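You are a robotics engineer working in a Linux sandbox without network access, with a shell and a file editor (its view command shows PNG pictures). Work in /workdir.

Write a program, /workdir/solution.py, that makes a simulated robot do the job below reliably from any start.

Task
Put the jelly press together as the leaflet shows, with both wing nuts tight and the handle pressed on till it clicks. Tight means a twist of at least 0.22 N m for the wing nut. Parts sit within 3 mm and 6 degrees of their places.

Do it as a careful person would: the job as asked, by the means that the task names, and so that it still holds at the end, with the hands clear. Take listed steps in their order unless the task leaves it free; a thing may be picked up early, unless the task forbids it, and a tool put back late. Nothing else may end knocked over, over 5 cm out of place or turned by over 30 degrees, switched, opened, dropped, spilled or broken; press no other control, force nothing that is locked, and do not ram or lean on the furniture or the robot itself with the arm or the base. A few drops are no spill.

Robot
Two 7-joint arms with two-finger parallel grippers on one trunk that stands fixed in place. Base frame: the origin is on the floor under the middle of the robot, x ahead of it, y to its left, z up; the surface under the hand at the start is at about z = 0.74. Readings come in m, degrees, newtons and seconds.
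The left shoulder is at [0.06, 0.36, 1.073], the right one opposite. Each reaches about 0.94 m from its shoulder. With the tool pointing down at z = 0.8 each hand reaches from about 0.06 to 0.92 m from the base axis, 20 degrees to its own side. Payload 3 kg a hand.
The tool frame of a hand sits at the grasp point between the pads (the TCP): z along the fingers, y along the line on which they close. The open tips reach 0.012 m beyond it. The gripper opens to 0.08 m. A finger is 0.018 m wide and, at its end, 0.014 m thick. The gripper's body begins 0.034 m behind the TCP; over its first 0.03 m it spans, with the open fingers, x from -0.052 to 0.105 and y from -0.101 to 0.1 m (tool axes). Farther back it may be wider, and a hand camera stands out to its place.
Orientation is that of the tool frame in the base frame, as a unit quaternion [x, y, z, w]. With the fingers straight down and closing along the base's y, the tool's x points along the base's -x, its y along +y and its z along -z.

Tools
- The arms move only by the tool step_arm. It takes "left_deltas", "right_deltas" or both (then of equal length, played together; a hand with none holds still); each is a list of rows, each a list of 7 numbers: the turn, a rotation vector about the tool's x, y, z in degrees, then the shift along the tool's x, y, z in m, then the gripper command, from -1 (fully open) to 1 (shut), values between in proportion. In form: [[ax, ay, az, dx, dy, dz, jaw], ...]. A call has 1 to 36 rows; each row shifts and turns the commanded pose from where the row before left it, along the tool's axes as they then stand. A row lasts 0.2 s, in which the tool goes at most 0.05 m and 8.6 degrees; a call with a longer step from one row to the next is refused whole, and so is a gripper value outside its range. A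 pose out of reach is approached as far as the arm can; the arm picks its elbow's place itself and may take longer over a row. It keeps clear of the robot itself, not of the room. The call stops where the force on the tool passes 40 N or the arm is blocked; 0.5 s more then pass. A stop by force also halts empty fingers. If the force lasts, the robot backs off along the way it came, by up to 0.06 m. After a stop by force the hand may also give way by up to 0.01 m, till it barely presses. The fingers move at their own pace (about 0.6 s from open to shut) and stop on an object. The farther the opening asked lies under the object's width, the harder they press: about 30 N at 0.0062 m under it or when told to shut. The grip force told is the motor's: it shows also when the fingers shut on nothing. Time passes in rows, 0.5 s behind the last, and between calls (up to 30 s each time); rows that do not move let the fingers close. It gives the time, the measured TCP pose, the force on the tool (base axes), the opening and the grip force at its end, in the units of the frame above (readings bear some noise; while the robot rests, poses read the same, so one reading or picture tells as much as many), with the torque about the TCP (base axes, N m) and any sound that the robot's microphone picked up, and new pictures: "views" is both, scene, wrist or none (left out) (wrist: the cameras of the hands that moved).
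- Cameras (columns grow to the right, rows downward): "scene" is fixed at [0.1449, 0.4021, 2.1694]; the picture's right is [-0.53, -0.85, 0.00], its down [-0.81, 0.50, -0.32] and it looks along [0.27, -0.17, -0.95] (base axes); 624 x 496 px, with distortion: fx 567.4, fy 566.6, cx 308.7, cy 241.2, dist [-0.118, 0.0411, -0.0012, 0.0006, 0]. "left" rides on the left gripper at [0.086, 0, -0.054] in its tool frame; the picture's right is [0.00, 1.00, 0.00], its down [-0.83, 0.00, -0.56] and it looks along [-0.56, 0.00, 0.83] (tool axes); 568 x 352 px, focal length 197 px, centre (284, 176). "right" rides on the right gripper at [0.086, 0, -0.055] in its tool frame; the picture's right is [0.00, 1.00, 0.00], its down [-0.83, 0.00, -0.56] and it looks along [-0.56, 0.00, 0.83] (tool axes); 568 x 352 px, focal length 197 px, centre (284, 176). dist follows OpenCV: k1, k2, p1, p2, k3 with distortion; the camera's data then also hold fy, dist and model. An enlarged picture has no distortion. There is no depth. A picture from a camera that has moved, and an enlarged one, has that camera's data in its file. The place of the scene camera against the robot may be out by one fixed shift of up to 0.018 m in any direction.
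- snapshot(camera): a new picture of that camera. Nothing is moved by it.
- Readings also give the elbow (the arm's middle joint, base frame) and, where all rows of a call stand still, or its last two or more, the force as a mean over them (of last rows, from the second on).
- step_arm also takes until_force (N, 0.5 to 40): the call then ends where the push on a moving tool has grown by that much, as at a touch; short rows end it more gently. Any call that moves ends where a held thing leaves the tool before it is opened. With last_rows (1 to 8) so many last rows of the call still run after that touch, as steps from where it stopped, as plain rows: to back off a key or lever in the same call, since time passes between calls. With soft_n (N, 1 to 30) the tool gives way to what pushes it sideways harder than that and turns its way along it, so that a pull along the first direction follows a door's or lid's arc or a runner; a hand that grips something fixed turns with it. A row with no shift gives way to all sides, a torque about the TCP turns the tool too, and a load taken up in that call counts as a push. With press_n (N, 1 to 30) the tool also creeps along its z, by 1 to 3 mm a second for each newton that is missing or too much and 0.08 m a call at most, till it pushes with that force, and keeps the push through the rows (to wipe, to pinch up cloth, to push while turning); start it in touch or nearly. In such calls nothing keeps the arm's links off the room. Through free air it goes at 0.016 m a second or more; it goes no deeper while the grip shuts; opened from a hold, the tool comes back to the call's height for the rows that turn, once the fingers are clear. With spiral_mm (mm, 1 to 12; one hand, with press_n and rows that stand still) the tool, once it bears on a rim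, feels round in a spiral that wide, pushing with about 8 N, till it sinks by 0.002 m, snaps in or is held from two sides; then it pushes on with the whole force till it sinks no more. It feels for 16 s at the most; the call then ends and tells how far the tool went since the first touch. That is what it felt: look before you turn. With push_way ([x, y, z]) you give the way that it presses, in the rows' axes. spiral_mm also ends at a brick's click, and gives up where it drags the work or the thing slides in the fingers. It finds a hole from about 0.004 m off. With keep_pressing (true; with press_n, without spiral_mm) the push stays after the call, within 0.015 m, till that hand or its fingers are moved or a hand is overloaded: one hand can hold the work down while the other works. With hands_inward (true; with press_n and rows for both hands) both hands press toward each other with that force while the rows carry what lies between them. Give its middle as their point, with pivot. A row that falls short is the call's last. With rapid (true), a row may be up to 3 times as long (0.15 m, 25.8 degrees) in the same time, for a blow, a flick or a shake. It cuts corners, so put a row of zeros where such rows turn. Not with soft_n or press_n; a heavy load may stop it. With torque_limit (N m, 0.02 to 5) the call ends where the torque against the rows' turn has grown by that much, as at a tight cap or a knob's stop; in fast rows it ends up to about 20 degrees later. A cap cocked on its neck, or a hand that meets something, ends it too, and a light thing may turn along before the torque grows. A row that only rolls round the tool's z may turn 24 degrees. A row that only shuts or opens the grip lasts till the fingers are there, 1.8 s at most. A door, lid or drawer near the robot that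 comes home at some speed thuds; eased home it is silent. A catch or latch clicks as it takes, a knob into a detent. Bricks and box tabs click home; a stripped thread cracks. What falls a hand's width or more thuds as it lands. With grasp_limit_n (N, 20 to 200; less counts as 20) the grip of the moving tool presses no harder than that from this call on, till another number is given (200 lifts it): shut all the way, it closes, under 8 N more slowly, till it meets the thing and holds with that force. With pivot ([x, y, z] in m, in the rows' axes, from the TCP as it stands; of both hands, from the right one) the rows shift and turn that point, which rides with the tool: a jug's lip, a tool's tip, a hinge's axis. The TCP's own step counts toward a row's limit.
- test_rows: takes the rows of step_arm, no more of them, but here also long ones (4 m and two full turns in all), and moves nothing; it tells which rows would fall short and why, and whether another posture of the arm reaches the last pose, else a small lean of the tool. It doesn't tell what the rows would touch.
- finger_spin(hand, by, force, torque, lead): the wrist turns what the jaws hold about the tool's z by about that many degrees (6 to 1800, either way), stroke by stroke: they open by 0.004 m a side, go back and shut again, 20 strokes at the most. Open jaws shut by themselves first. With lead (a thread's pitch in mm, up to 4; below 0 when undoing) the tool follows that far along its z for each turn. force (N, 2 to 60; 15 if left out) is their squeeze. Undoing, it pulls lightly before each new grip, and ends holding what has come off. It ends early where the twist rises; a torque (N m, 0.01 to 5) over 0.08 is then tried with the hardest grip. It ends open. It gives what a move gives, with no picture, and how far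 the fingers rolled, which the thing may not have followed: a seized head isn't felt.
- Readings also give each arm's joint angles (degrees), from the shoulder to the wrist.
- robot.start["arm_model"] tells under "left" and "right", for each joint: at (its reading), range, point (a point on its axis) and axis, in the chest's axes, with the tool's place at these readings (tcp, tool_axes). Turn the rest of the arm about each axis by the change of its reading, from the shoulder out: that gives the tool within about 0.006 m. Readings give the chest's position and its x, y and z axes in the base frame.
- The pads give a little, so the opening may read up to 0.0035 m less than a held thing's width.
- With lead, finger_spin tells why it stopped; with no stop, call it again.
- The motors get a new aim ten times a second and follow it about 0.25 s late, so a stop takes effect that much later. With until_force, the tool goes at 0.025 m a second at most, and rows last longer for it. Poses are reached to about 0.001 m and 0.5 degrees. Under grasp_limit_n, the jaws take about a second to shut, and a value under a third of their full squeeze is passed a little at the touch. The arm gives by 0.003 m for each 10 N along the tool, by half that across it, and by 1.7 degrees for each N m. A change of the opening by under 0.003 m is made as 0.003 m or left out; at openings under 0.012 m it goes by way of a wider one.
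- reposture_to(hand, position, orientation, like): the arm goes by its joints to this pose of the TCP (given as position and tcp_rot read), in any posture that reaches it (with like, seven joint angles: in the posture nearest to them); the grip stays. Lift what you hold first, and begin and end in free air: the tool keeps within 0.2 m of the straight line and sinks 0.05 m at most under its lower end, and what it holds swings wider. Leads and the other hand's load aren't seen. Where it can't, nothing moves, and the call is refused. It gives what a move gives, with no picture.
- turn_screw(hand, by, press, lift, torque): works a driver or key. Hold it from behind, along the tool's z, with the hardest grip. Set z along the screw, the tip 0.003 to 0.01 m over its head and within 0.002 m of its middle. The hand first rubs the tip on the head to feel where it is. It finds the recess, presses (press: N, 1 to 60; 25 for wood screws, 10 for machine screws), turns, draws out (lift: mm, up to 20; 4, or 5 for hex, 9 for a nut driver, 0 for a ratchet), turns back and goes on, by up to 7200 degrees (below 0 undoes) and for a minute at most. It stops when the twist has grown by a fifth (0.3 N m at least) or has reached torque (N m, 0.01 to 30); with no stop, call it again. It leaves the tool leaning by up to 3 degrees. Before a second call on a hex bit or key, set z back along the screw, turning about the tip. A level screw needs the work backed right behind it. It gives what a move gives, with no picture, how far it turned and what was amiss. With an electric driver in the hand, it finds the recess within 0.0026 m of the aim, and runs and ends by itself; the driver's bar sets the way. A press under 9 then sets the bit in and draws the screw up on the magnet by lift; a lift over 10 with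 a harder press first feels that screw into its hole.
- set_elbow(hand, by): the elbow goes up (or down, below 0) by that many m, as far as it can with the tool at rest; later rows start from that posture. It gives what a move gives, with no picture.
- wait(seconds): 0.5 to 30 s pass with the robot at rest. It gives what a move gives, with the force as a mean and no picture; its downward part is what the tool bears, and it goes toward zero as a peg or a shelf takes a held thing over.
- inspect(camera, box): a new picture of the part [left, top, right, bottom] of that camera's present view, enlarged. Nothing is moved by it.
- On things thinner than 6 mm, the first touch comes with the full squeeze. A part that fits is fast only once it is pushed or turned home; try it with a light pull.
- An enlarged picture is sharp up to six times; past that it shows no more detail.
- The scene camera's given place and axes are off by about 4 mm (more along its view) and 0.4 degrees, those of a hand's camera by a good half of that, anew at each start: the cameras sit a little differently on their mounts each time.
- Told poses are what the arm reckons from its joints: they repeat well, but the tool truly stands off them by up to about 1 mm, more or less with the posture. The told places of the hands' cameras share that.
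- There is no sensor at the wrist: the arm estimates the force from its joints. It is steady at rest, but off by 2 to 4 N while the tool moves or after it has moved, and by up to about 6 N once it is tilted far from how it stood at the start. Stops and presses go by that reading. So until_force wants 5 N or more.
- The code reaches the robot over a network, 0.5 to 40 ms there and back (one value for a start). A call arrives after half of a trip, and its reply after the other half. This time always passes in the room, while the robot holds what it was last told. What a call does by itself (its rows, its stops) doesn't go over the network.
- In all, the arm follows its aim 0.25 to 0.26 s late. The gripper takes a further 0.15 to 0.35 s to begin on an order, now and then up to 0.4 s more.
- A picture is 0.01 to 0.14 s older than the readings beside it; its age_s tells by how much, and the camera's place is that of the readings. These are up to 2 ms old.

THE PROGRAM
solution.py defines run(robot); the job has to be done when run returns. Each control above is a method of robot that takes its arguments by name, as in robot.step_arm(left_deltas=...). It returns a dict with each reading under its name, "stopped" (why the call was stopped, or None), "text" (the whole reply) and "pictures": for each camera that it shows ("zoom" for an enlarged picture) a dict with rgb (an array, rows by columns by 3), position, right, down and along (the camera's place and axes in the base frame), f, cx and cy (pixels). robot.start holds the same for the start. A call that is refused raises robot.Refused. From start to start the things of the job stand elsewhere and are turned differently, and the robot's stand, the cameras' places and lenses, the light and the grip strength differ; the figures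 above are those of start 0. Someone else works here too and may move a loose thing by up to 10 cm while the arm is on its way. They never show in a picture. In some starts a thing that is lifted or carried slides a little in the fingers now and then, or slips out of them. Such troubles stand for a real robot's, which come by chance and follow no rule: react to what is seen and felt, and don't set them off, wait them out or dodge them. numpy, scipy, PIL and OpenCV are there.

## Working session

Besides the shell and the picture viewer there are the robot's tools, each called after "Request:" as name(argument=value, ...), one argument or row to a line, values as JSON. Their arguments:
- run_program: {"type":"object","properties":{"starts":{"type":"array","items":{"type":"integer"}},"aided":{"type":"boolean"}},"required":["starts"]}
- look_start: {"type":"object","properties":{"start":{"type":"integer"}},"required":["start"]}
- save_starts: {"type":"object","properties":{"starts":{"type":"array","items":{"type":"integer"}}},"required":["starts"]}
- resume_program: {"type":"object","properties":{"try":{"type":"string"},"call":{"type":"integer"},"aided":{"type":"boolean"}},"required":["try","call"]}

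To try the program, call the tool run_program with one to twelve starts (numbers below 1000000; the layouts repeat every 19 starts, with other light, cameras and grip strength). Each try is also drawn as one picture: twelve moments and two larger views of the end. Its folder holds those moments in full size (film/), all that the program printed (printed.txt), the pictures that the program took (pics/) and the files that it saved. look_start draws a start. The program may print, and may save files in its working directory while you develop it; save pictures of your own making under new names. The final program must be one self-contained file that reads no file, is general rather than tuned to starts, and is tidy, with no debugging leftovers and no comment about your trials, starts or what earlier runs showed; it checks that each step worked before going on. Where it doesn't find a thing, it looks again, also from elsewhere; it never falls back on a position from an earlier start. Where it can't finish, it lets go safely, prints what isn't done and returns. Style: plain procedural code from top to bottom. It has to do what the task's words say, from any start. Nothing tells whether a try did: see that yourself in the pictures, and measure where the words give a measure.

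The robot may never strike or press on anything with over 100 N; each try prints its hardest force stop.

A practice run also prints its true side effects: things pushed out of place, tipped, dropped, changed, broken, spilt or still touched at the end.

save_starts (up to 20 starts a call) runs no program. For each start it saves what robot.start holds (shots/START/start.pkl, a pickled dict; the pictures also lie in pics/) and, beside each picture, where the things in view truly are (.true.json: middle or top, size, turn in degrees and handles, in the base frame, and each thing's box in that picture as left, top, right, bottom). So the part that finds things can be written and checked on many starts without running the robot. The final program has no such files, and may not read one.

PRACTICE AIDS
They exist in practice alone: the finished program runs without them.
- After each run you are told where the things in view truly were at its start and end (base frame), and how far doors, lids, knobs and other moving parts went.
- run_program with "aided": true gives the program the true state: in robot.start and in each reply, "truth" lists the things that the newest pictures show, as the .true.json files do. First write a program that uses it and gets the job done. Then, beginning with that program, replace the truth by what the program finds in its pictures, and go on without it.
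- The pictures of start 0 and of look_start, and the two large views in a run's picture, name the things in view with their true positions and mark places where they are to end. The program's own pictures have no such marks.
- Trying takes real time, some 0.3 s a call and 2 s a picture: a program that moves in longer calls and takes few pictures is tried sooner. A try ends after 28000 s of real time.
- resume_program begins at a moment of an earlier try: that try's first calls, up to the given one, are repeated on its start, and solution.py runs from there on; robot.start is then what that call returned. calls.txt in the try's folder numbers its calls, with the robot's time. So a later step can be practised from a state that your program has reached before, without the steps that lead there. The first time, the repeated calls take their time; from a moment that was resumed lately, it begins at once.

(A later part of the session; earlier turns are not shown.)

```bash
cd /workdir; cat parts/k_work.py; cat dev/drop.py dev/dropflow.py; cat dev/devpart.py
```

```text
# ---------------------------------------------------------------- taking and putting

TOUCH, TWIST = 8, 0.45  # the force (N) that ends a gentle move, and the twist (N m) that ends the turning of a nut
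WING_TIPS, FORK = 0.054, 0.026  # openings that clear a nut's wings, and that clear only its hub
PRIED = 8  # the force (N) with which the wings pry at that fork under a twist of 0.3 N m or more
PITCH = 0.00125
FASTENERS = "nut", "handle"


def nearest_twin(kind, pose, like):
    return min(pose @ kind.twins, key=lambda twin: apart(twin, like)[1])


def take(job, carry):
    """Picks a thing up. Gives False if it has moved so far that the carry needs a new plan."""
    arm, thing, grasp = carry.arm, carry.thing, carry.grasp
    set_jaws(job, arm, grasp.opening)
    if grasp.blind and carry.place.host:
        travel(job, arm, shift(z=0.05) @ pose_of(carry.place) @ carry.twin @ grasp.pose)
        if not sight_place(job, carry.place, look(job, arm), 0.004):
            raise Setback(f"the seat of the {thing.kind.name} is hidden")
    travel(job, arm, shift(z=0.07) @ carry.start)
    look_at(job, arm, thing)
    pose = nearest_twin(thing.kind, thing.pose, carry.start @ inverse(grasp.pose))
    goal = pose @ grasp.pose
    distance, angle = apart(goal, carry.start)
    if distance > 0.015 or angle > 15:
        return False
    if headroom(height_maps(job, thing)[0], apply(goal, bulk(arm))) < -0.003:
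        job.failures.append(job.goal)
        return False
    nudge = pose[:3, :3] @ grasp.nudge
    go_to(job, arm, shift(z=0.035) @ shift(*-0.003 * nudge) @ goal, 0.005, until_force=TOUCH)
    for _ in range(2):
        if slide_to(job, arm, shift(*-0.003 * nudge) @ goal, 0.005, until_force=TOUCH):
            rise(job, arm, 0.0005)
        if tool_pose(job, arm)[2, 3] < goal[2, 3] - 0.003 * nudge[2] + 0.0035:
            break
    else:
        raise Setback(f"the fingers don't get down to the {thing.kind.name}")
    view = look(job, arm, corners_of([thing]))
    seen, support = fit([view], thing.shape, pose, cover_of(job, [thing]), [0.001, 0.001, 0.001, 1, 1, 1], 0.0015)
    say("  between", support, delta(pose, seen))  #DEV
    sketch(job, [view], "between_" + thing.kind.name)  #DEV
    if support < 0.5:
        raise Setback(f"the {thing.kind.name} isn't between the fingers")
    if nudge.any():
        go_to(job, arm, shift(*0.002 * nudge) @ goal, 0.003)
    set_jaws(job, arm, 0, 20 if thing.kind.name == "nut" and not grasp.final else 200)  # a hard pinch can shoot a nut away
    say("gripped", thing.kind.name, grasp.width * 1000, opening(job, arm) * 1000, delta(goal, tool_pose(job, arm)))  #DEV
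    if not max(0.001, grasp.width - grasp.give) < opening(job, arm) < grasp.width + 0.004:
        set_jaws(job, arm, grasp.opening)
        raise Setback(f"the fingers missed the {thing.kind.name}")
    grip = inverse(grasp.pose) if nudge.any() else inverse(tool_pose(job, arm)) @ pose
    arm.load, arm.grasp, arm.grip = thing, copy.copy(grasp), shift(y=-apply(grip, grasp.point)[1]) @ grip
    arm.origin, thing.host = (thing.pose, thing.host), None
    if slide_to(job, arm, shift(z=0.02) @ tool_pose(job, arm), 0.005, until_force=20):
        arm.load = None
        thing.pose, thing.host = arm.origin
        set_jaws(job, arm, grasp.opening)
        raise Setback(f"the {thing.kind.name} doesn't come along")
    return True


def sight_load(job, arm, view, error):
    """Finds how the held thing sits in the fingers, also where it has slid or swung in them. Tells whether it shows."""
    thing, tool, cover = arm.load, tool_pose(job, arm), cover_of(job, [arm.load])
    spread = [0.003, 0.0007, 0.002, 2, 5, 1.5]
    pose, support = fit([view], thing.shape, thing.pose, cover, spread, error, tool)
    say("  load", support, delta(tool, pose @ inverse(arm.grip)))  #DEV
    slides = [shift(x, 0, z) for x in (-0.003, 0, 0.003) for z in (0, 0.003, 0.006) if support < 0.85]
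    slides += [shift(z=z) @ turn(y=swing) for z in (0, 0.005, 0.01) for swing in (0, -8, 8, -18, 18, -30, 30) if support < 0.7]
    for moved in slides:
        other = fit([view], thing.shape, tool @ moved @ arm.grip, cover, spread, 0.002, tool)
        if other[1] > support + 0.04:
            pose, support = other
            say("  load again", support, delta(tool, pose @ inverse(arm.grip)))  #DEV
    if support > 0.4:
        thing.pose, arm.grip = pose, inverse(tool) @ pose
    return support > 0.4


def sight_place(job, place, view, error):
    """Finds exactly where a seat is, from the things round it. Tells whether they are in sight."""
    guides = [thing for thing in group(job, place.host) if thing.kind.name in place.guides]
    shape, cover = joined(guides), cover_of(job, guides)
    if len(edge_points(view, shape, place.host.pose, cover)[0]) < 40:
        return False
    pose, support = None, 0.0
    for reach in (error, 0.001, 0.008):
        other = fit([view], shape, place.host.pose, cover, [0.006, 0.006, 0.0007, 0.1, 0.1, 2], reach, shift(*pose_of(place)[:3, 3]))
        say("  place", other[1], delta(pose_of(place), other[0] @ place.seat))  #DEV
        if other[1] > support + 0.04:
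            pose, support = other
        if support > SHARP:
            break
    if support < 0.4:
        raise Setback(f"the {place.host.kind.name} isn't where it was")
    note(job, place.host, pose)
    return True


def find_pivot(job, arm, place):
    """Finds how far the fingers sit off the axis round which the hand rolls, from two looks at a seat half a turn apart."""
    axes, spots = [], []
    for angle in (60, -120):
        roll(job, arm, angle - wrist_angle(job, arm))
        if not sight_place(job, place, look(job, arm, pose_of(place)[None, :3, 3], 0.05), 0.004):
            return
        axes.append(tool_pose(job, arm)[:2, :2])
        spots.append(pose_of(place)[:2, 3])
    offset = np.linalg.solve(axes[0] - axes[1], spots[0] - spots[1])
    say("  pivot", -offset * 1000)  #DEV
    if np.linalg.norm(offset) < 0.004:
        arm.pivot, arm.aim = np.append(-offset, 0), None


def tool_goal(carry, height=0.0):
    """Where the tool has to be for the held thing to be some way over its place."""
    return shift(z=height) @ pose_of(carry.place) @ carry.twin @ inverse(carry.arm.grip)


def height_over(job, carry):
    return tool_pose(job, carry.arm)[2, 3] - tool_goal(carry)[2, 3]


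def take_aim(job, carry, error):
    """Looks at the held thing and at its place. Gives False if it has shifted so far that the carry needs a new plan."""
    arm, thing, place = carry.arm, carry.thing, carry.place
    view = look(job, arm, np.vstack([corners_of([thing]), apply(pose_of(place), thing.shape.points)]))
    if not sight_load(job, arm, view, error) and place.host:
        raise Setback(f"the {thing.kind.name} doesn't show in the fingers")
    if place.host and not sight_place(job, place, view, error) and height_over(job, carry) < place.rise + 0.005:
        if not sight_place(job, place, look(job, arm), error) and not arm.grasp.blind:
            raise Setback(f"the seat of the {thing.kind.name} is hidden")
    sketch(job, [view], "aim_" + thing.kind.name)  #DEV
    distance, angle = apart(inverse(arm.grip), carry.grasp.pose)
    return distance < 0.006 and angle < 8


def catch_thread(job, carry):
    """Turns a nut that bears on its stud, and tries with a light pull whether the thread has taken it."""
    arm = carry.arm
    go_to(job, arm, tool_goal(carry, height_over(job, carry) - 0.0015))
    for _ in range(3):
        roll(job, arm, 80, torque_limit=0.6)
        go_to(job, arm, (tool_pose(job, arm) if arm.aim is None else arm.aim) @ shift(z=0.0003))
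    here = tool_pose(job, arm)
    slide_to(job, arm, shift(z=0.007) @ here, 0.001, until_force=7)
    lifted = tool_pose(job, arm)[2, 3] - here[2, 3]
    say("  pull", lifted * 1000, job.now[arm.side + "_contact_force"], height_over(job, carry) * 1000)  #DEV
    return lifted < 0.003


def put(job, carry):
    """Brings the held thing to its place, lowers it in and lets go. Gives False if the carry needs a new plan."""
    arm, thing, place = carry.arm, carry.thing, carry.place
    screwed = place.host and thing.kind.name == "nut"
    travel(job, arm, tool_goal(carry, place.rise), down=False)
    if not take_aim(job, carry, 0.005):
        return False
    go_to(job, arm, tool_goal(carry, max(place.rise, height_over(job, carry))))
    go_to(job, arm, tool_goal(carry, place.rise), 0.02)
    if screwed and not arm.pivot.any():
        find_pivot(job, arm, place)
    for aside in ((0, 0), (0, 0), (1, 0), (-1, 0), (0, 1), (0, -1)):
        if screwed:
            roll(job, arm, -120 - wrist_angle(job, arm))
            carry.twin = turn(z=heading((inverse(pose_of(place)) @ thing.pose)[:, 0]))
        if place.host and not take_aim(job, carry, 0.002):
            return False
        offset = shift(*np.array(aside) * 0.0012)
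        go_to(job, arm, offset @ tool_goal(carry, place.depth + 0.005), 0.01)
        say("  above", delta(tool_goal(carry, place.depth + 0.005), tool_pose(job, arm)))  #DEV
        touched = slide_to(job, arm, offset @ tool_goal(carry, place.drop or -0.002), 0.002, until_force=TOUCH)
        say("  down", delta(tool_goal(carry), tool_pose(job, arm)), job.now[arm.side + "_contact_force"])  #DEV
        if catch_thread(job, carry) if screwed else not place.host or height_over(job, carry) < place.drop + place.slack:
            break
        rise(job, arm, place.rise - height_over(job, carry), 0.01)
    else:
        raise Setback(f"the {thing.kind.name} doesn't go in")
    arm.load = None
    if screwed:
        settle(job, thing, place)
    if not place.host:
        thing.pose = pose_of(place)
        if touched:
            rise(job, arm, 0.001)
    set_jaws(job, arm, arm.grasp.opening)
    rise(job, arm, 0.06)
    return True


def settle(job, thing, place):
    """Notes a thing as fitted. A nut or the handle keeps the height and the turn at which it is."""
    seen = inverse(pose_of(place)) @ thing.pose
    thing.host, thing.seat = place.host, place.seat
    if thing.kind.name in FASTENERS:
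        thing.seat = place.seat @ shift(z=max(0, seen[2, 3])) @ turn(z=heading(seen[:, 0]))
    note(job, place.host, place.host.pose)


def sight_seat(job, arm, thing, place, guess):
    """Looks at a thing in its seat. Gives its pose in the seat's frame."""
    thing.pose, guess = guess, inverse(place.host.pose) @ guess
    view = look(job, arm, corners_of([thing]), 0.03)
    sight_place(job, place, view, 0.002)
    guess, cover, spread = place.host.pose @ guess, cover_of(job, [thing]), [0.002, 0.002, 0.003, 3, 3, 5]
    thing.pose, support = fit([view], thing.shape, guess, cover, spread, 0.0008)
    others = [guess]
    if thing.kind.name == "nut" and support < SHARP:
        others += [pose_of(place) @ shift(z=z) @ turn(z=yaw) for z in (0, 0.005) for yaw in range(0, 180, 20)]
    for pose in others:
        other = fit([view], thing.shape, pose, cover, spread, 0.003)
        if other[1] > support + 0.06:
            thing.pose, support = other
    say("  seated", support, delta(nearest_twin(thing.kind, pose_of(place), guess), thing.pose))  #DEV
    sketch(job, [view], "seated_" + thing.kind.name)  #DEV
    if support < 0.5:
        thing.host, thing.found, thing.fell = None, False, thing.pose
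        raise Setback(f"the {thing.kind.name} doesn't show in its seat")
    return inverse(pose_of(place)) @ thing.pose


def check_seat(job, carry):
    """Notes a thing as fitted if it shows in its seat. If not, it stays loose where it is."""
    thing, place = carry.thing, carry.place
    seen = sight_seat(job, carry.arm, thing, place, pose_of(place) @ carry.twin)
    twist = 0 if len(thing.kind.twins) > 8 else apart(nearest_twin(thing.kind, seen, np.eye(4)), np.eye(4))[1]
    if np.linalg.norm(seen[:2, 3]) > 0.0025 or seen[2, 3] > place.slack or tilt(seen) > 5 or twist > 8:
        raise Setback(f"the {thing.kind.name} doesn't sit right")
    settle(job, thing, place)


# ---------------------------------------------------------------- making fast

def straight_over(job, arm, place, height):
    """The pose of a tool that points down from some height over a place, turned as it now is."""
    return shift(*apply(pose_of(place), [0, 0, height])) @ turn(z=heading(tool_pose(job, arm)[:, 0]) + 180) @ DOWN


def hover(job, place, width):
    """Brings an open hand over a place, unless one is there. Gives that arm."""
    point = apply(pose_of(place), [0, 0, 0.075])
    arm = min(job.arms, key=lambda arm: np.linalg.norm(tool_pose(job, arm)[:3, 3] - point))
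    if np.linalg.norm(tool_pose(job, arm)[:3, 3] - point) > 0.06:
        arm = min(job.arms, key=lambda arm: np.linalg.norm(arm.shoulder - point))
        travel(job, arm, shift(*point) @ turn(z=heading(point - arm.shoulder)) @ DOWN)
    set_jaws(job, arm, width)
    return arm


def wind_back(job, arm, wings):
    """Rolls the hand back till its fingers stand on both sides of a nut's wings. Gives the stroke that it then has."""
    across = heading((inverse(tool_pose(job, arm)) @ wings)[:, 0]) + wrist_angle(job, arm)
    first = (across + 155) % 180 - 155
    roll(job, arm, first - wrist_angle(job, arm))
    return min(130 - first, 225)


def turn_down(job, arm, stroke, near):
    """Turns a nut by a stroke of the fork, in small bits if it is near the beam. Tells whether it came tight."""
    while stroke > 5:
        before = tool_pose(job, arm)
        stop = roll(job, arm, min(stroke, 45 if near else stroke), 5 if near else 8.5, torque_limit=TWIST if near else 0.7)
        if stop or grip_force(job, arm) > PRIED / 2:
            pried = 0
            for _ in range(9):
                roll(job, arm, 2.5)
                pried = pried + 1 if grip_force(job, arm) > PRIED else 0
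                if pried >= (3 if abs(job.now[arm.side + "_torque"][2]) > 0.6 else 5):
                    return True
        stroke -= max(5, (heading((inverse(before) @ tool_pose(job, arm))[:, 0]) + 10) % 360 - 10)
    return False


def tighten(job, nut, place):
    """Runs a nut down with the fingers as a fork against its wings, half a turn at a time, till it is tight."""
    arm = hover(job, place, WING_TIPS)
    if not arm.pivot.any():
        find_pivot(job, arm, place)
    height = sight_seat(job, arm, nut, place, nut.pose)[2, 3]
    stroke = wind_back(job, arm, nut.pose)
    go_to(job, arm, straight_over(job, arm, place, 0.053))
    go_to(job, arm, straight_over(job, arm, place, 0.023), 0.005, until_force=TOUCH)
    while True:
        set_jaws(job, arm, FORK, 20)
        tight = turn_down(job, arm, stroke, height < 0.0018)
        height -= PITCH * max(0, stroke - 45) / 360
        wings = tool_pose(job, arm) @ turn(z=-45) @ DOWN
        set_jaws(job, arm, WING_TIPS)
        if tight or height < -0.002:
            break
        stroke = wind_back(job, arm, wings)
    rise(job, arm, 0.04)
    height = sight_seat(job, arm, nut, place, frame(pose_of(place)[:3, 3], wings[:3, :3]))[2, 3]
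    settle(job, nut, place)
    if not tight or height > 0.0015:
        raise Setback("the nut isn't tight")


def press_home(job, handle, place):
    """Presses the handle down with the shut fingers till it clicks."""
    arm = hover(job, place, 0.05)
    sight_seat(job, arm, handle, place, handle.pose)
    go_to(job, arm, straight_over(job, arm, place, 0.06))
    set_jaws(job, arm, 0)
    for force in (24, 30, 36):
        slide_to(job, arm, straight_over(job, arm, place, 0.01), 0.002, until_force=force)
        say("  press", force, delta(straight_over(job, arm, place, 0.04), tool_pose(job, arm)), str(job.sounds))  #DEV
        go_to(job, arm, straight_over(job, arm, place, 0.05), 0.01)
        clicked = any("snap" in sound or "click" in sound for sound in job.sounds)
        if clicked:
            break
    rise(job, arm, 0.03)
    set_jaws(job, arm, 0.05)
    if sight_seat(job, arm, handle, place, handle.pose)[2, 3] > 0.002 or not clicked:
        raise Setback("the handle hasn't clicked home")


# ---- development only: lets a carried thing fall, to practise finding it again
RANDOM = np.random.default_rng(int(time.time() * 1000) % 100000)
def let_fall(job, carry):
    arm = carry.arm
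    goal = tool_goal(carry, carry.place.rise)
    for other in job.arms:
        if other is not arm and apart(tool_pose(job, other), other.park)[0] > 0.03: travel_alone(job, other, other.park, True)
    first, *stops = route(job, arm, goal)
    height = chain(arm, first[None])[0][0, 2, 3] - tool_pose(job, arm)[2, 3]
    late = RANDOM.random() < 0.3
    if late:
        if height > 0.004: rise(job, arm, height)
        a = first + (stops[0] - first) * RANDOM.uniform(0, 0.6)
        if np.abs(a - first).max() > 3: swing_to(job, arm, a)
        way = chain(arm, (a + (stops[0] - first) * 0.05)[None])[0][0][:3, 3] - tool_pose(job, arm)[:3, 3]
        way = way / (np.linalg.norm(way) + 1e-9) * 0.01
    else:
        h = max(height, 0.12) * RANDOM.uniform(0.4, 1.2) - 0.03
        if h > 0.004: rise(job, arm, h)
        way = np.array([*RANDOM.normal(0, 0.0007, 2), 0.012])
    step = tool_pose(job, arm)[:3, :3].T @ way
    jaw = float(np.clip(1 - (opening(job, arm) + 0.004) / 0.04, -1, 1))
    spin = RANDOM.normal(0, 1.0, 3)
    say("DROP", carry.thing.kind.name, "late" if late else "early", tool_pose(job, arm))
    arm.aim = None
    play(job, arm, [[*spin, *step, jaw]] * 2 + [[*-spin, *step, jaw]] * 2)
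    play(job, arm, [[0, 0, 0, 0, 0, 0, jaw]] * 3)
    arm.jaw = 1.0
    if tool_pose(job, arm)[2, 3] < 0.95: rise(job, arm, 0.04)
    set_jaws(job, arm, 0)
    say("NOT DROPPED")
def log_truth(job, name):
    reply = job.robot.snapshot(camera="scene"); COUNT.calls += 1
    T = reply.get("truth"); T = T.get("things", T) if isinstance(T, dict) else T
    pickle.dump(T, open(f"t{COUNT.calls:04d}.pkl", "wb"))
    for t in T or []:
        if name in t["name"] and not (name == "stave" and abs(t["centre"][2] - 0.794) < 0.002 and not t.get("tilt")):
            say("TRUTH", str({k: v for k, v in t.items() if k not in ("box", "size")}))


DROPS = {"cup": 1, "pan": RANDOM.integers(2), "stave": 3, "hoop": 1, "ram": 1, "beam": 1, "nut": 2, "handle": 2}
real_put = put
def put(job, carry):
    name = carry.thing.kind.name
    left = len([t for t in named(job, name) if t.host is not named(job, "base")[0]])
    again = getattr(carry.thing, "dropped", 0)
    if DROPS[name] and (not again or name == "handle" and tilt(carry.thing.pose) < 20) and RANDOM.random() < DROPS[name] / left:
        DROPS[name] -= 1; carry.thing.dropped = 1
        try: let_fall(job, carry)
        finally: log_truth(job, name)
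    return real_put(job, carry)
def tighten(job, nut, place): pass
def assemble(job):
    missed = []
    for name, place in leaflet_steps(job):
        if not do_step(job, name, place):
            missed.append(name); say("FAILED", name); clear_away(job)
            for t in named(job, name):
                if not t.host and not t.found and name == "stave": t.fell = t.glimpse = t.pose = None
    clear_away(job)
    print("Not done: " + ", ".join(missed) if missed else "All done.")


# ---- development only
import pickle, time
COUNT = SimpleNamespace(calls=0, pics=0, sketches=0, t0=time.process_time())
def fmt(a):
    if isinstance(a, np.ndarray) and a.shape == (4, 4): return f"[{a[0,3]:.4f} {a[1,3]:.4f} {a[2,3]:.4f} h{heading(a[:,0]):.0f} t{tilt(a):.0f}]"
    if isinstance(a, (np.ndarray, list, tuple)): return "(" + " ".join(f"{x:.1f}" for x in a) + ")"
    if isinstance(a, (float, np.floating)): return f"{a:.2f}"
    return str(a)
def say(*a):
    open("log.txt", "a").write(f"{COUNT.calls:4d} " + " ".join(fmt(x) for x in a) + "\n")
def delta(a, b):
    t = to_twist(inverse(a) @ b)
    return np.r_[t[:3] * 1000, t[3:]]
def trace(job, arm, control, arguments):
    COUNT.calls += 1
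    n = job.now; s = arm.side
    extra = {k: v for k, v in arguments.items() if k in ("until_force", "press_n", "torque_limit", "spiral_mm", "soft_n")}
    rows = arguments.get(s + "_deltas")
    open("trace.txt", "a").write(f"{COUNT.calls:4d} t{n['clock']:.0f} {s} {len(rows) if rows else 'swing'} {extra or ''} {fmt(tool_pose(job, arm))} w{n[s+'_width']*1000:.1f} g{n[s+'_grip_force']} F{fmt(n[s+'_contact_force'])} T{n[s+'_torque']} q{[round(x) for x in n[s+'_joint angles']]} {n['stopped'] or ''}\n")
    open("texts.txt", "a").write(f"{COUNT.calls:4d} {n['text']}\n")
    if n["stopped"] and "as much as was asked" not in n["stopped"]: say("  STOP", n["stopped"][:110])
    for l in n["text"].splitlines():
        if l.startswith("heard"): say("  HEARD", l)
def keep(job, arm, picture, view):
    COUNT.calls += 1; COUNT.pics += 1
    view.number = COUNT.calls
    p = dict(picture); p["state"] = {k: v for k, v in job.now.items() if k not in ("text", "arm_model", "pictures", "truth")}
    p["side"], p["mount"], p["white"], p["pivot"] = arm.side, arm.mount, arm.white, arm.pivot
    p["things"] = [(t.kind.name, t.pose, t.found, t.host and t.host.kind.name, t.seat, t is arm.load) for t in job.things]
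    pickle.dump(p, open(f"p{COUNT.calls:04d}.pkl", "wb"))
def sketch(job, views, name):
    from PIL import Image
    for v in views:
        im = cv2.resize(v.rgb, None, fx=1.5, fy=1.5, interpolation=cv2.INTER_CUBIC)
        for t in job.things:
            if t.found and in_picture(v, project(v, apply(t.pose, t.shape.points))[0]).any():
                p = project(v, edge_points(v, t.shape, t.pose, cover_of(job, [t]), 3)[0])[0]
                p = np.round((p + .5) * 1.5 - .5).astype(int); im[p[:, 1], p[:, 0]] = (255, 0, 255)
        cv2.putText(im, f"{v.number} {name}", (3, 14), 0, 0.5, (255, 255, 0))
        Image.fromarray(im).save(f"s{v.number:04d}_{name}.jpg", quality=92)
def checkpoint(job):
    if not hasattr(COUNT, "start"):
        COUNT.start = {k: v for k, v in job.robot.start.items() if k != "truth"}
        COUNT.start["pictures"] = {c: dict(p, rgb=np.zeros_like(p["rgb"])) for c, p in COUNT.start["pictures"].items()}
    index = lambda items, x: next((k for k, y in enumerate(items) if y is x), None)
    S = dict(start=COUNT.start, outline=job.outline, now={k: v for k, v in job.now.items() if k not in ("arm_model", "pictures", "truth")},
             things=[dict({k: v for k, v in t.__dict__.items() if k not in ("kind", "shape", "grasps")}, host=index(job.things, t.host)) for t in job.things],
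             arms=[dict(mount=a.mount, pivot=a.pivot, white=a.white, calibrated=a.calibrated, jaw=a.jaw, grip=a.grip, load=index(job.things, a.load), grasp=a.grasp,
                        origin=a.origin and (a.origin[0], index(job.things, a.origin[1]))) for a in job.arms])
    pickle.dump(S, open(f"c{COUNT.calls:04d}.pkl", "wb"))
```

```bash
cd /workdir; for s in 6 2 3 11; do echo "=== $s"; awk '/DROP handle/{f=1} f' runs/039_start$s/log.txt | grep -E "DROP|TRUTH|hunt|SETBACK|PLAN|FAILED|between|look_at|gripped|again|wide" | cut -c1-190 | head -34; done
```

```text
=== 6
 835 DROP handle late [0.7255 -0.0570 0.9324 h127 t154]
 839 SETBACK the handle slipped out of the fingers
 861 hunt handle 18.35 0.94 [0.6615 -0.1439 0.7682 h162 t173] 857 859 861
 861 PLAN handle 37.58 right 28.00 2.14 False [0.6615 -0.1435 0.7724 h-108 t171]
 865 look_at handle 1.76 0.95 (-0.2 0.2 0.6 -0.0 0.1 0.2)
 868   between 0.95 (-0.3 1.0 0.0 1.6 0.2 -0.1)
 869 gripped handle 28.00 26.60 (0.3 -0.9 -0.1 0.1 0.2 0.1)
 879 PLAN handle 19.76 right 12.80 4.00 False [0.5693 -0.3524 0.7668 h180 t152]
 885 look_at handle -0.02 0.14 (8.2 -1.1 -5.7 -1.9 -14.2 0.0)
 885   again 1.25 0.53 (5.4 -14.4 32.2 -90.1 1.4 -10.4)
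 886   wide 1.48 0.72 [0.6076 -0.3433 0.7399 h-5 t0]
 886 PLAN handle 1.18 right 28.00 0.14 True [0.6076 -0.3433 0.7619 h-161 t165]
 891 look_at handle 1.05 0.52 (1.7 -2.8 0.4 0.0 -0.0 0.1)
 891   again 1.05 0.52 (1.7 -2.8 0.5 -0.0 0.0 -179.9)
 892   wide 1.32 0.62 [0.6088 -0.3452 0.7398 h175 t0]
 895   between 0.39 (0.4 -0.4 0.5 0.7 -0.3 -0.1)
 895 SETBACK the handle isn't between the fingers
 918 hunt handle 20.02 0.95 [0.6097 -0.3424 0.7680 h-5 t180] 914 916 918
 918 PLAN handle 35.64 right 28.00 2.14 False [0.6097 -0.3424 0.7709 h-95 t165]
 922 look_at handle 1.81 0.93 (0.2 -0.7 1.5 0.1 0.0 -0.1)
 925   between 0.91 (-0.1 0.3 -0.2 1.0 0.1 0.1)
 926 gripped handle 28.00 26.60 (-0.5 -0.2 0.7 -0.1 0.2 -0.2)
 936 PLAN handle 20.14 right 12.80 4.00 False [0.5693 -0.3524 0.7668 h-0 t152]
 942 look_at handle 0.92 0.43 (-1.4 -0.1 8.4 -1.9 -14.2 -0.0)
 942   again 1.06 0.48 (0.5 -14.4 31.2 -90.3 -3.3 -15.1)
 943   wide 1.19 0.58 [0.6136 -0.3460 0.7394 h167 t0]
 943 PLAN handle 1.33 right 28.00 0.00 True [0.6136 -0.3460 0.7600 h143 t180]
 948 look_at handle 1.07 0.48 (8.1 -2.5 -0.1 -0.0 0.0 -0.5)
 948   again 1.08 0.48 (8.2 -2.7 0.4 0.0 0.0 179.5)
 949   wide 1.26 0.60 [0.6059 -0.3426 0.7397 h167 t0]
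 952   between 0.27 (0.1 0.8 -0.4 0.4 -1.0 -1.8)
 952 SETBACK the handle isn't between the fingers
 975 hunt handle 19.41 0.95 [0.6057 -0.3460 0.7682 h167 t180] 971 973 975
 975 PLAN handle 35.92 right 28.00 2.00 False [0.6057 -0.3460 0.7692 h-103 t180]
=== 2
 880 DROP handle early [0.7537 -0.0174 0.9202 h45 t165]
 884 TRUTH {'name': 'press handle', 'centre': [0.748, -0.025, 0.754], 'yaw': 69.0, 'tilt': 0, 'foot_top_z': [0.74, 0.768]}
 884 SETBACK the handle slipped out of the fingers
 904 hunt handle 20.77 0.93 [0.7482 -0.0257 0.7398 h69 t0] 900 902 904
 904 PLAN handle 1.91 left 28.00 0.14 True [0.7482 -0.0257 0.7619 h-135 t165]
 911 look_at handle 1.79 0.91 (0.8 0.8 -1.1 -0.0 0.0 -0.5)
 914   between 0.81 (0.2 -0.4 0.7 -0.1 0.3 -0.2)
 915 gripped handle 28.00 27.30 (0.1 0.6 0.1 0.2 -0.2 -0.1)
 917 DROP handle early [0.7474 -0.0239 0.9278 h-135 t165]
 921 TRUTH {'name': 'press handle', 'centre': [0.586, -0.002, 0.754], 'yaw': 155.0, 'tilt': 180, 'foot_top_z': [0.74, 0.768]}
 921 SETBACK the handle slipped out of the fingers
 942 hunt handle 21.09 0.98 [0.5860 -0.0026 0.7675 h156 t180] 938 940 942
 942 PLAN handle 35.20 right 28.00 2.00 False [0.5860 -0.0026 0.7690 h-114 t180]
 946 look_at handle 1.83 0.99 (-0.2 1.0 0.9 -0.1 -0.0 -0.1)
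 949   between 0.94 (0.4 1.1 0.3 1.8 -0.1 0.1)
 950 gripped handle 28.00 27.00 (0.2 0.3 0.5 0.1 0.2 -0.3)
 960 PLAN handle 19.96 right 12.80 4.14 False [0.4785 -0.4525 0.7685 h157 t153]
 966 look_at handle 1.20 0.55 (6.2 -0.8 10.5 -0.6 -4.4 -0.0)
 966   again 1.20 0.56 (6.2 -0.8 10.5 -0.6 -4.4 -0.0)
 969   between 0.52 (-0.3 -1.7 0.7 0.5 -1.7 -0.9)
 970 gripped handle 12.80 0.00 (-0.5 0.2 0.2 0.1 0.0 -0.1)
 971 SETBACK the fingers missed the handle
 993 hunt handle 20.96 0.97 [0.4422 -0.4375 0.7675 h147 t180] 989 991 993
 993 PLAN handle 35.87 right 28.00 2.56 False [0.4422 -0.4375 0.7719 h-123 t150]
 997 look_at handle 1.83 0.98 (0.1 -0.3 1.1 -0.1 -0.0 -0.0)
1000   between 0.95 (-0.0 0.2 0.7 -0.6 0.0 0.0)
1001 gripped handle 28.00 27.00 (-0.5 0.8 -0.7 0.1 -0.2 0.1)
1012 PLAN handle 19.76 right 12.80 4.00 False [0.6152 -0.0789 0.7668 h-150 t152]
1018 look_at handle -0.03 0.16 (11.6 -1.5 -1.2 -0.7 -5.5 0.0)
1018   again 1.26 0.52 (3.9 -14.4 35.7 8.7 123.6 123.6)
1019   wide 1.43 0.69 [0.6482 -0.0479 0.7399 h29 t0]
1019 PLAN handle 0.75 left 28.00 0.00 True [0.6482 -0.0479 0.7600 h-175 t180]
1027 look_at handle 1.03 0.39 (-6.0 4.1 -0.0 0.0 0.0 1.9)
1027   again 1.03 0.40 (-6.0 4.1 -0.0 0.0 -0.0 1.9)
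=== 3
1325 DROP handle late [0.6210 -0.3074 1.0351 h173 t166]
1329 SETBACK the handle slipped out of the fingers
1350 hunt handle 21.67 0.95 [0.6203 -0.2839 0.7396 h52 t0] 1346 1348 1350
1350 PLAN handle 1.25 right 28.00 0.00 True [0.6202 -0.2839 0.7600 h-152 t180]
1354 look_at handle 1.85 0.96 (0.8 -0.5 -1.0 -0.0 0.0 -0.0)
1357   between 0.92 (-0.1 -0.1 -0.3 -0.1 0.2 -0.0)
1358 gripped handle 28.00 27.30 (0.3 0.3 0.0 0.1 0.0 -0.1)
1360 DROP handle early [0.6206 -0.2844 1.0464 h-152 t180]
1364 SETBACK the handle slipped out of the fingers
1385 hunt handle 4.12 0.88 [0.4931 -0.2584 0.7538 h-120 t90] 1381 1383 1385
1406 hunt handle 11.64 0.69 [0.4622 -0.2033 0.7736 h-39 t108] 1402 1404 1406
1406 PLAN handle 37.02 left 28.00 3.27 False [0.4645 -0.2005 0.7747 h-128 t153]
1413 look_at handle 1.43 0.69 (-0.3 -2.2 -1.9 0.1 -2.3 0.8)
1413   again 1.43 0.69 (0.3 -4.1 -1.6 0.1 -2.4 0.8)
1417   between 0.70 (0.1 -0.1 -0.3 -0.4 -0.1 0.8)
1418 gripped handle 28.00 0.00 (2.3 0.6 -1.3 -0.2 0.0 0.4)
1419 SETBACK the fingers missed the handle
1440 hunt handle 20.50 0.99 [0.4449 -0.2233 0.7844 h156 t180] 1436 1438 1440
1440 PLAN handle 34.98 left 28.00 2.14 False [0.4449 -0.2233 0.7874 h66 t165]
1447 look_at handle 1.72 0.92 (0.3 -2.1 -1.2 0.1 -0.0 0.4)
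1450   between 0.94 (-0.3 0.2 -0.4 0.9 0.1 0.1)
1451 gripped handle 28.00 26.90 (-0.4 -0.4 0.0 0.3 -0.1 0.3)
1462 PLAN handle 19.41 left 12.80 4.00 False [0.4953 0.4376 0.7668 h180 t152]
1468 look_at handle 1.06 0.41 (4.2 -0.5 12.4 0.4 2.7 0.0)
1468   again 1.23 0.49 (3.1 -14.1 27.4 -90.0 4.1 -7.7)
1469   wide 1.59 0.83 [0.5332 0.4420 0.7399 h-2 t0]
1469 PLAN handle 1.01 left 28.00 0.14 True [0.5332 0.4420 0.7619 h-158 t165]
1474 look_at handle 1.11 0.45 (3.6 -2.2 -0.6 0.0 0.0 0.1)
1474   again 1.23 0.55 (3.8 -2.2 -1.7 0.0 -0.0 0.7)
1477   between 0.44 (0.6 -1.2 0.1 0.3 -1.3 1.1)
1477 SETBACK the handle isn't between the fingers
1500 hunt handle 20.55 0.98 [0.5375 0.4413 0.7675 h-2 t180] 1496 1498 1500
1500 PLAN handle 34.97 left 28.00 2.14 False [0.5375 0.4413 0.7709 h88 t165]
1504 look_at handle 1.83 0.96 (-0.9 2.3 0.2 -0.1 0.0 0.1)
=== 11
1294 DROP handle early [0.7535 0.0627 0.9089 h-101 t165]
1298 SETBACK the handle slipped out of the fingers
1322 hunt handle 16.23 0.90 [0.7689 0.1055 0.7539 h70 t90] 1318 1320 1322
1322 PLAN handle 41.03 left 12.69 6.11 False [0.7729 0.0580 0.7565 h70 t160]
1326 look_at handle 1.86 0.98 (-3.5 -0.1 0.5 0.0 0.1 -0.0)
1329   between 0.98 (1.4 -1.5 -0.3 0.3 0.0 -0.3)
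1330 gripped handle 12.69 11.70 (-0.3 -0.7 0.3 0.1 0.2 0.2)
1337 SETBACK the handle slipped out of the fingers
1361 hunt handle 18.52 0.90 [0.5145 0.4882 0.7676 h25 t180] 1357 1359 1361
1361 PLAN handle 35.93 left 28.00 2.56 False [0.5145 0.4882 0.7719 h115 t150]
1366 look_at handle 1.77 0.88 (0.3 2.2 -0.3 -0.1 -0.0 -0.1)
1369   between 0.97 (0.2 -0.1 0.1 0.3 -0.1 -0.1)
1370 gripped handle 28.00 26.70 (0.1 -0.2 -0.3 -0.0 0.2 -0.3)
1381 PLAN handle 19.84 left 12.80 4.00 False [0.4798 0.4558 0.7668 h-170 t152]
1387 look_at handle 0.05 0.16 (-3.8 0.5 3.8 -0.8 -6.4 -0.0)
1387   again 1.17 0.46 (4.4 -14.3 35.6 0.2 120.3 119.4)
1388   wide 1.36 0.62 [0.5139 0.4772 0.7400 h-175 t0]
1388 PLAN handle 1.39 left 28.00 0.14 True [0.5139 0.4772 0.7619 h29 t165]
1393 look_at handle 0.94 0.42 (-6.2 -2.9 -0.1 -0.0 -0.0 -3.0)
1393   again 0.96 0.44 (-6.1 -2.9 -0.2 -0.0 -0.0 -3.0)
1394   wide 1.11 0.53 [0.5202 0.4777 0.7401 h6 t0]
1394 SETBACK the handle isn't where it was
1416 hunt handle 19.28 0.97 [0.5178 0.4760 0.7678 h3 t180] 1412 1414 1416
1416 PLAN handle 35.36 left 28.00 2.14 False [0.5178 0.4760 0.7709 h93 t165]
1420 look_at handle 1.80 0.92 (0.3 2.2 1.1 -0.1 -0.0 -0.1)
1423   between 0.92 (0.2 0.3 -0.2 1.5 -0.1 -0.0)
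1424 gripped handle 28.00 26.70 (-0.1 -0.1 -0.4 0.2 0.1 -0.4)
1435 PLAN handle 19.84 left 12.80 4.00 False [0.4798 0.4558 0.7668 h-170 t152]
1441 look_at handle 1.01 0.39 (6.4 -1.0 5.3 0.2 1.3 0.0)
1441   again 1.15 0.46 (5.2 -14.3 21.4 6.0 122.6 122.3)
1442   wide 1.54 0.81 [0.5152 0.4609 0.7399 h8 t0]
1442 PLAN handle 1.51 left 28.00 0.14 True [0.5152 0.4609 0.7619 h164 t165]
1447 look_at handle 1.10 0.44 (4.6 -1.6 -0.5 -0.0 -0.0 -0.5)
1447   again 1.10 0.44 (4.6 -1.6 -0.4 -0.0 0.0 -0.5)
```

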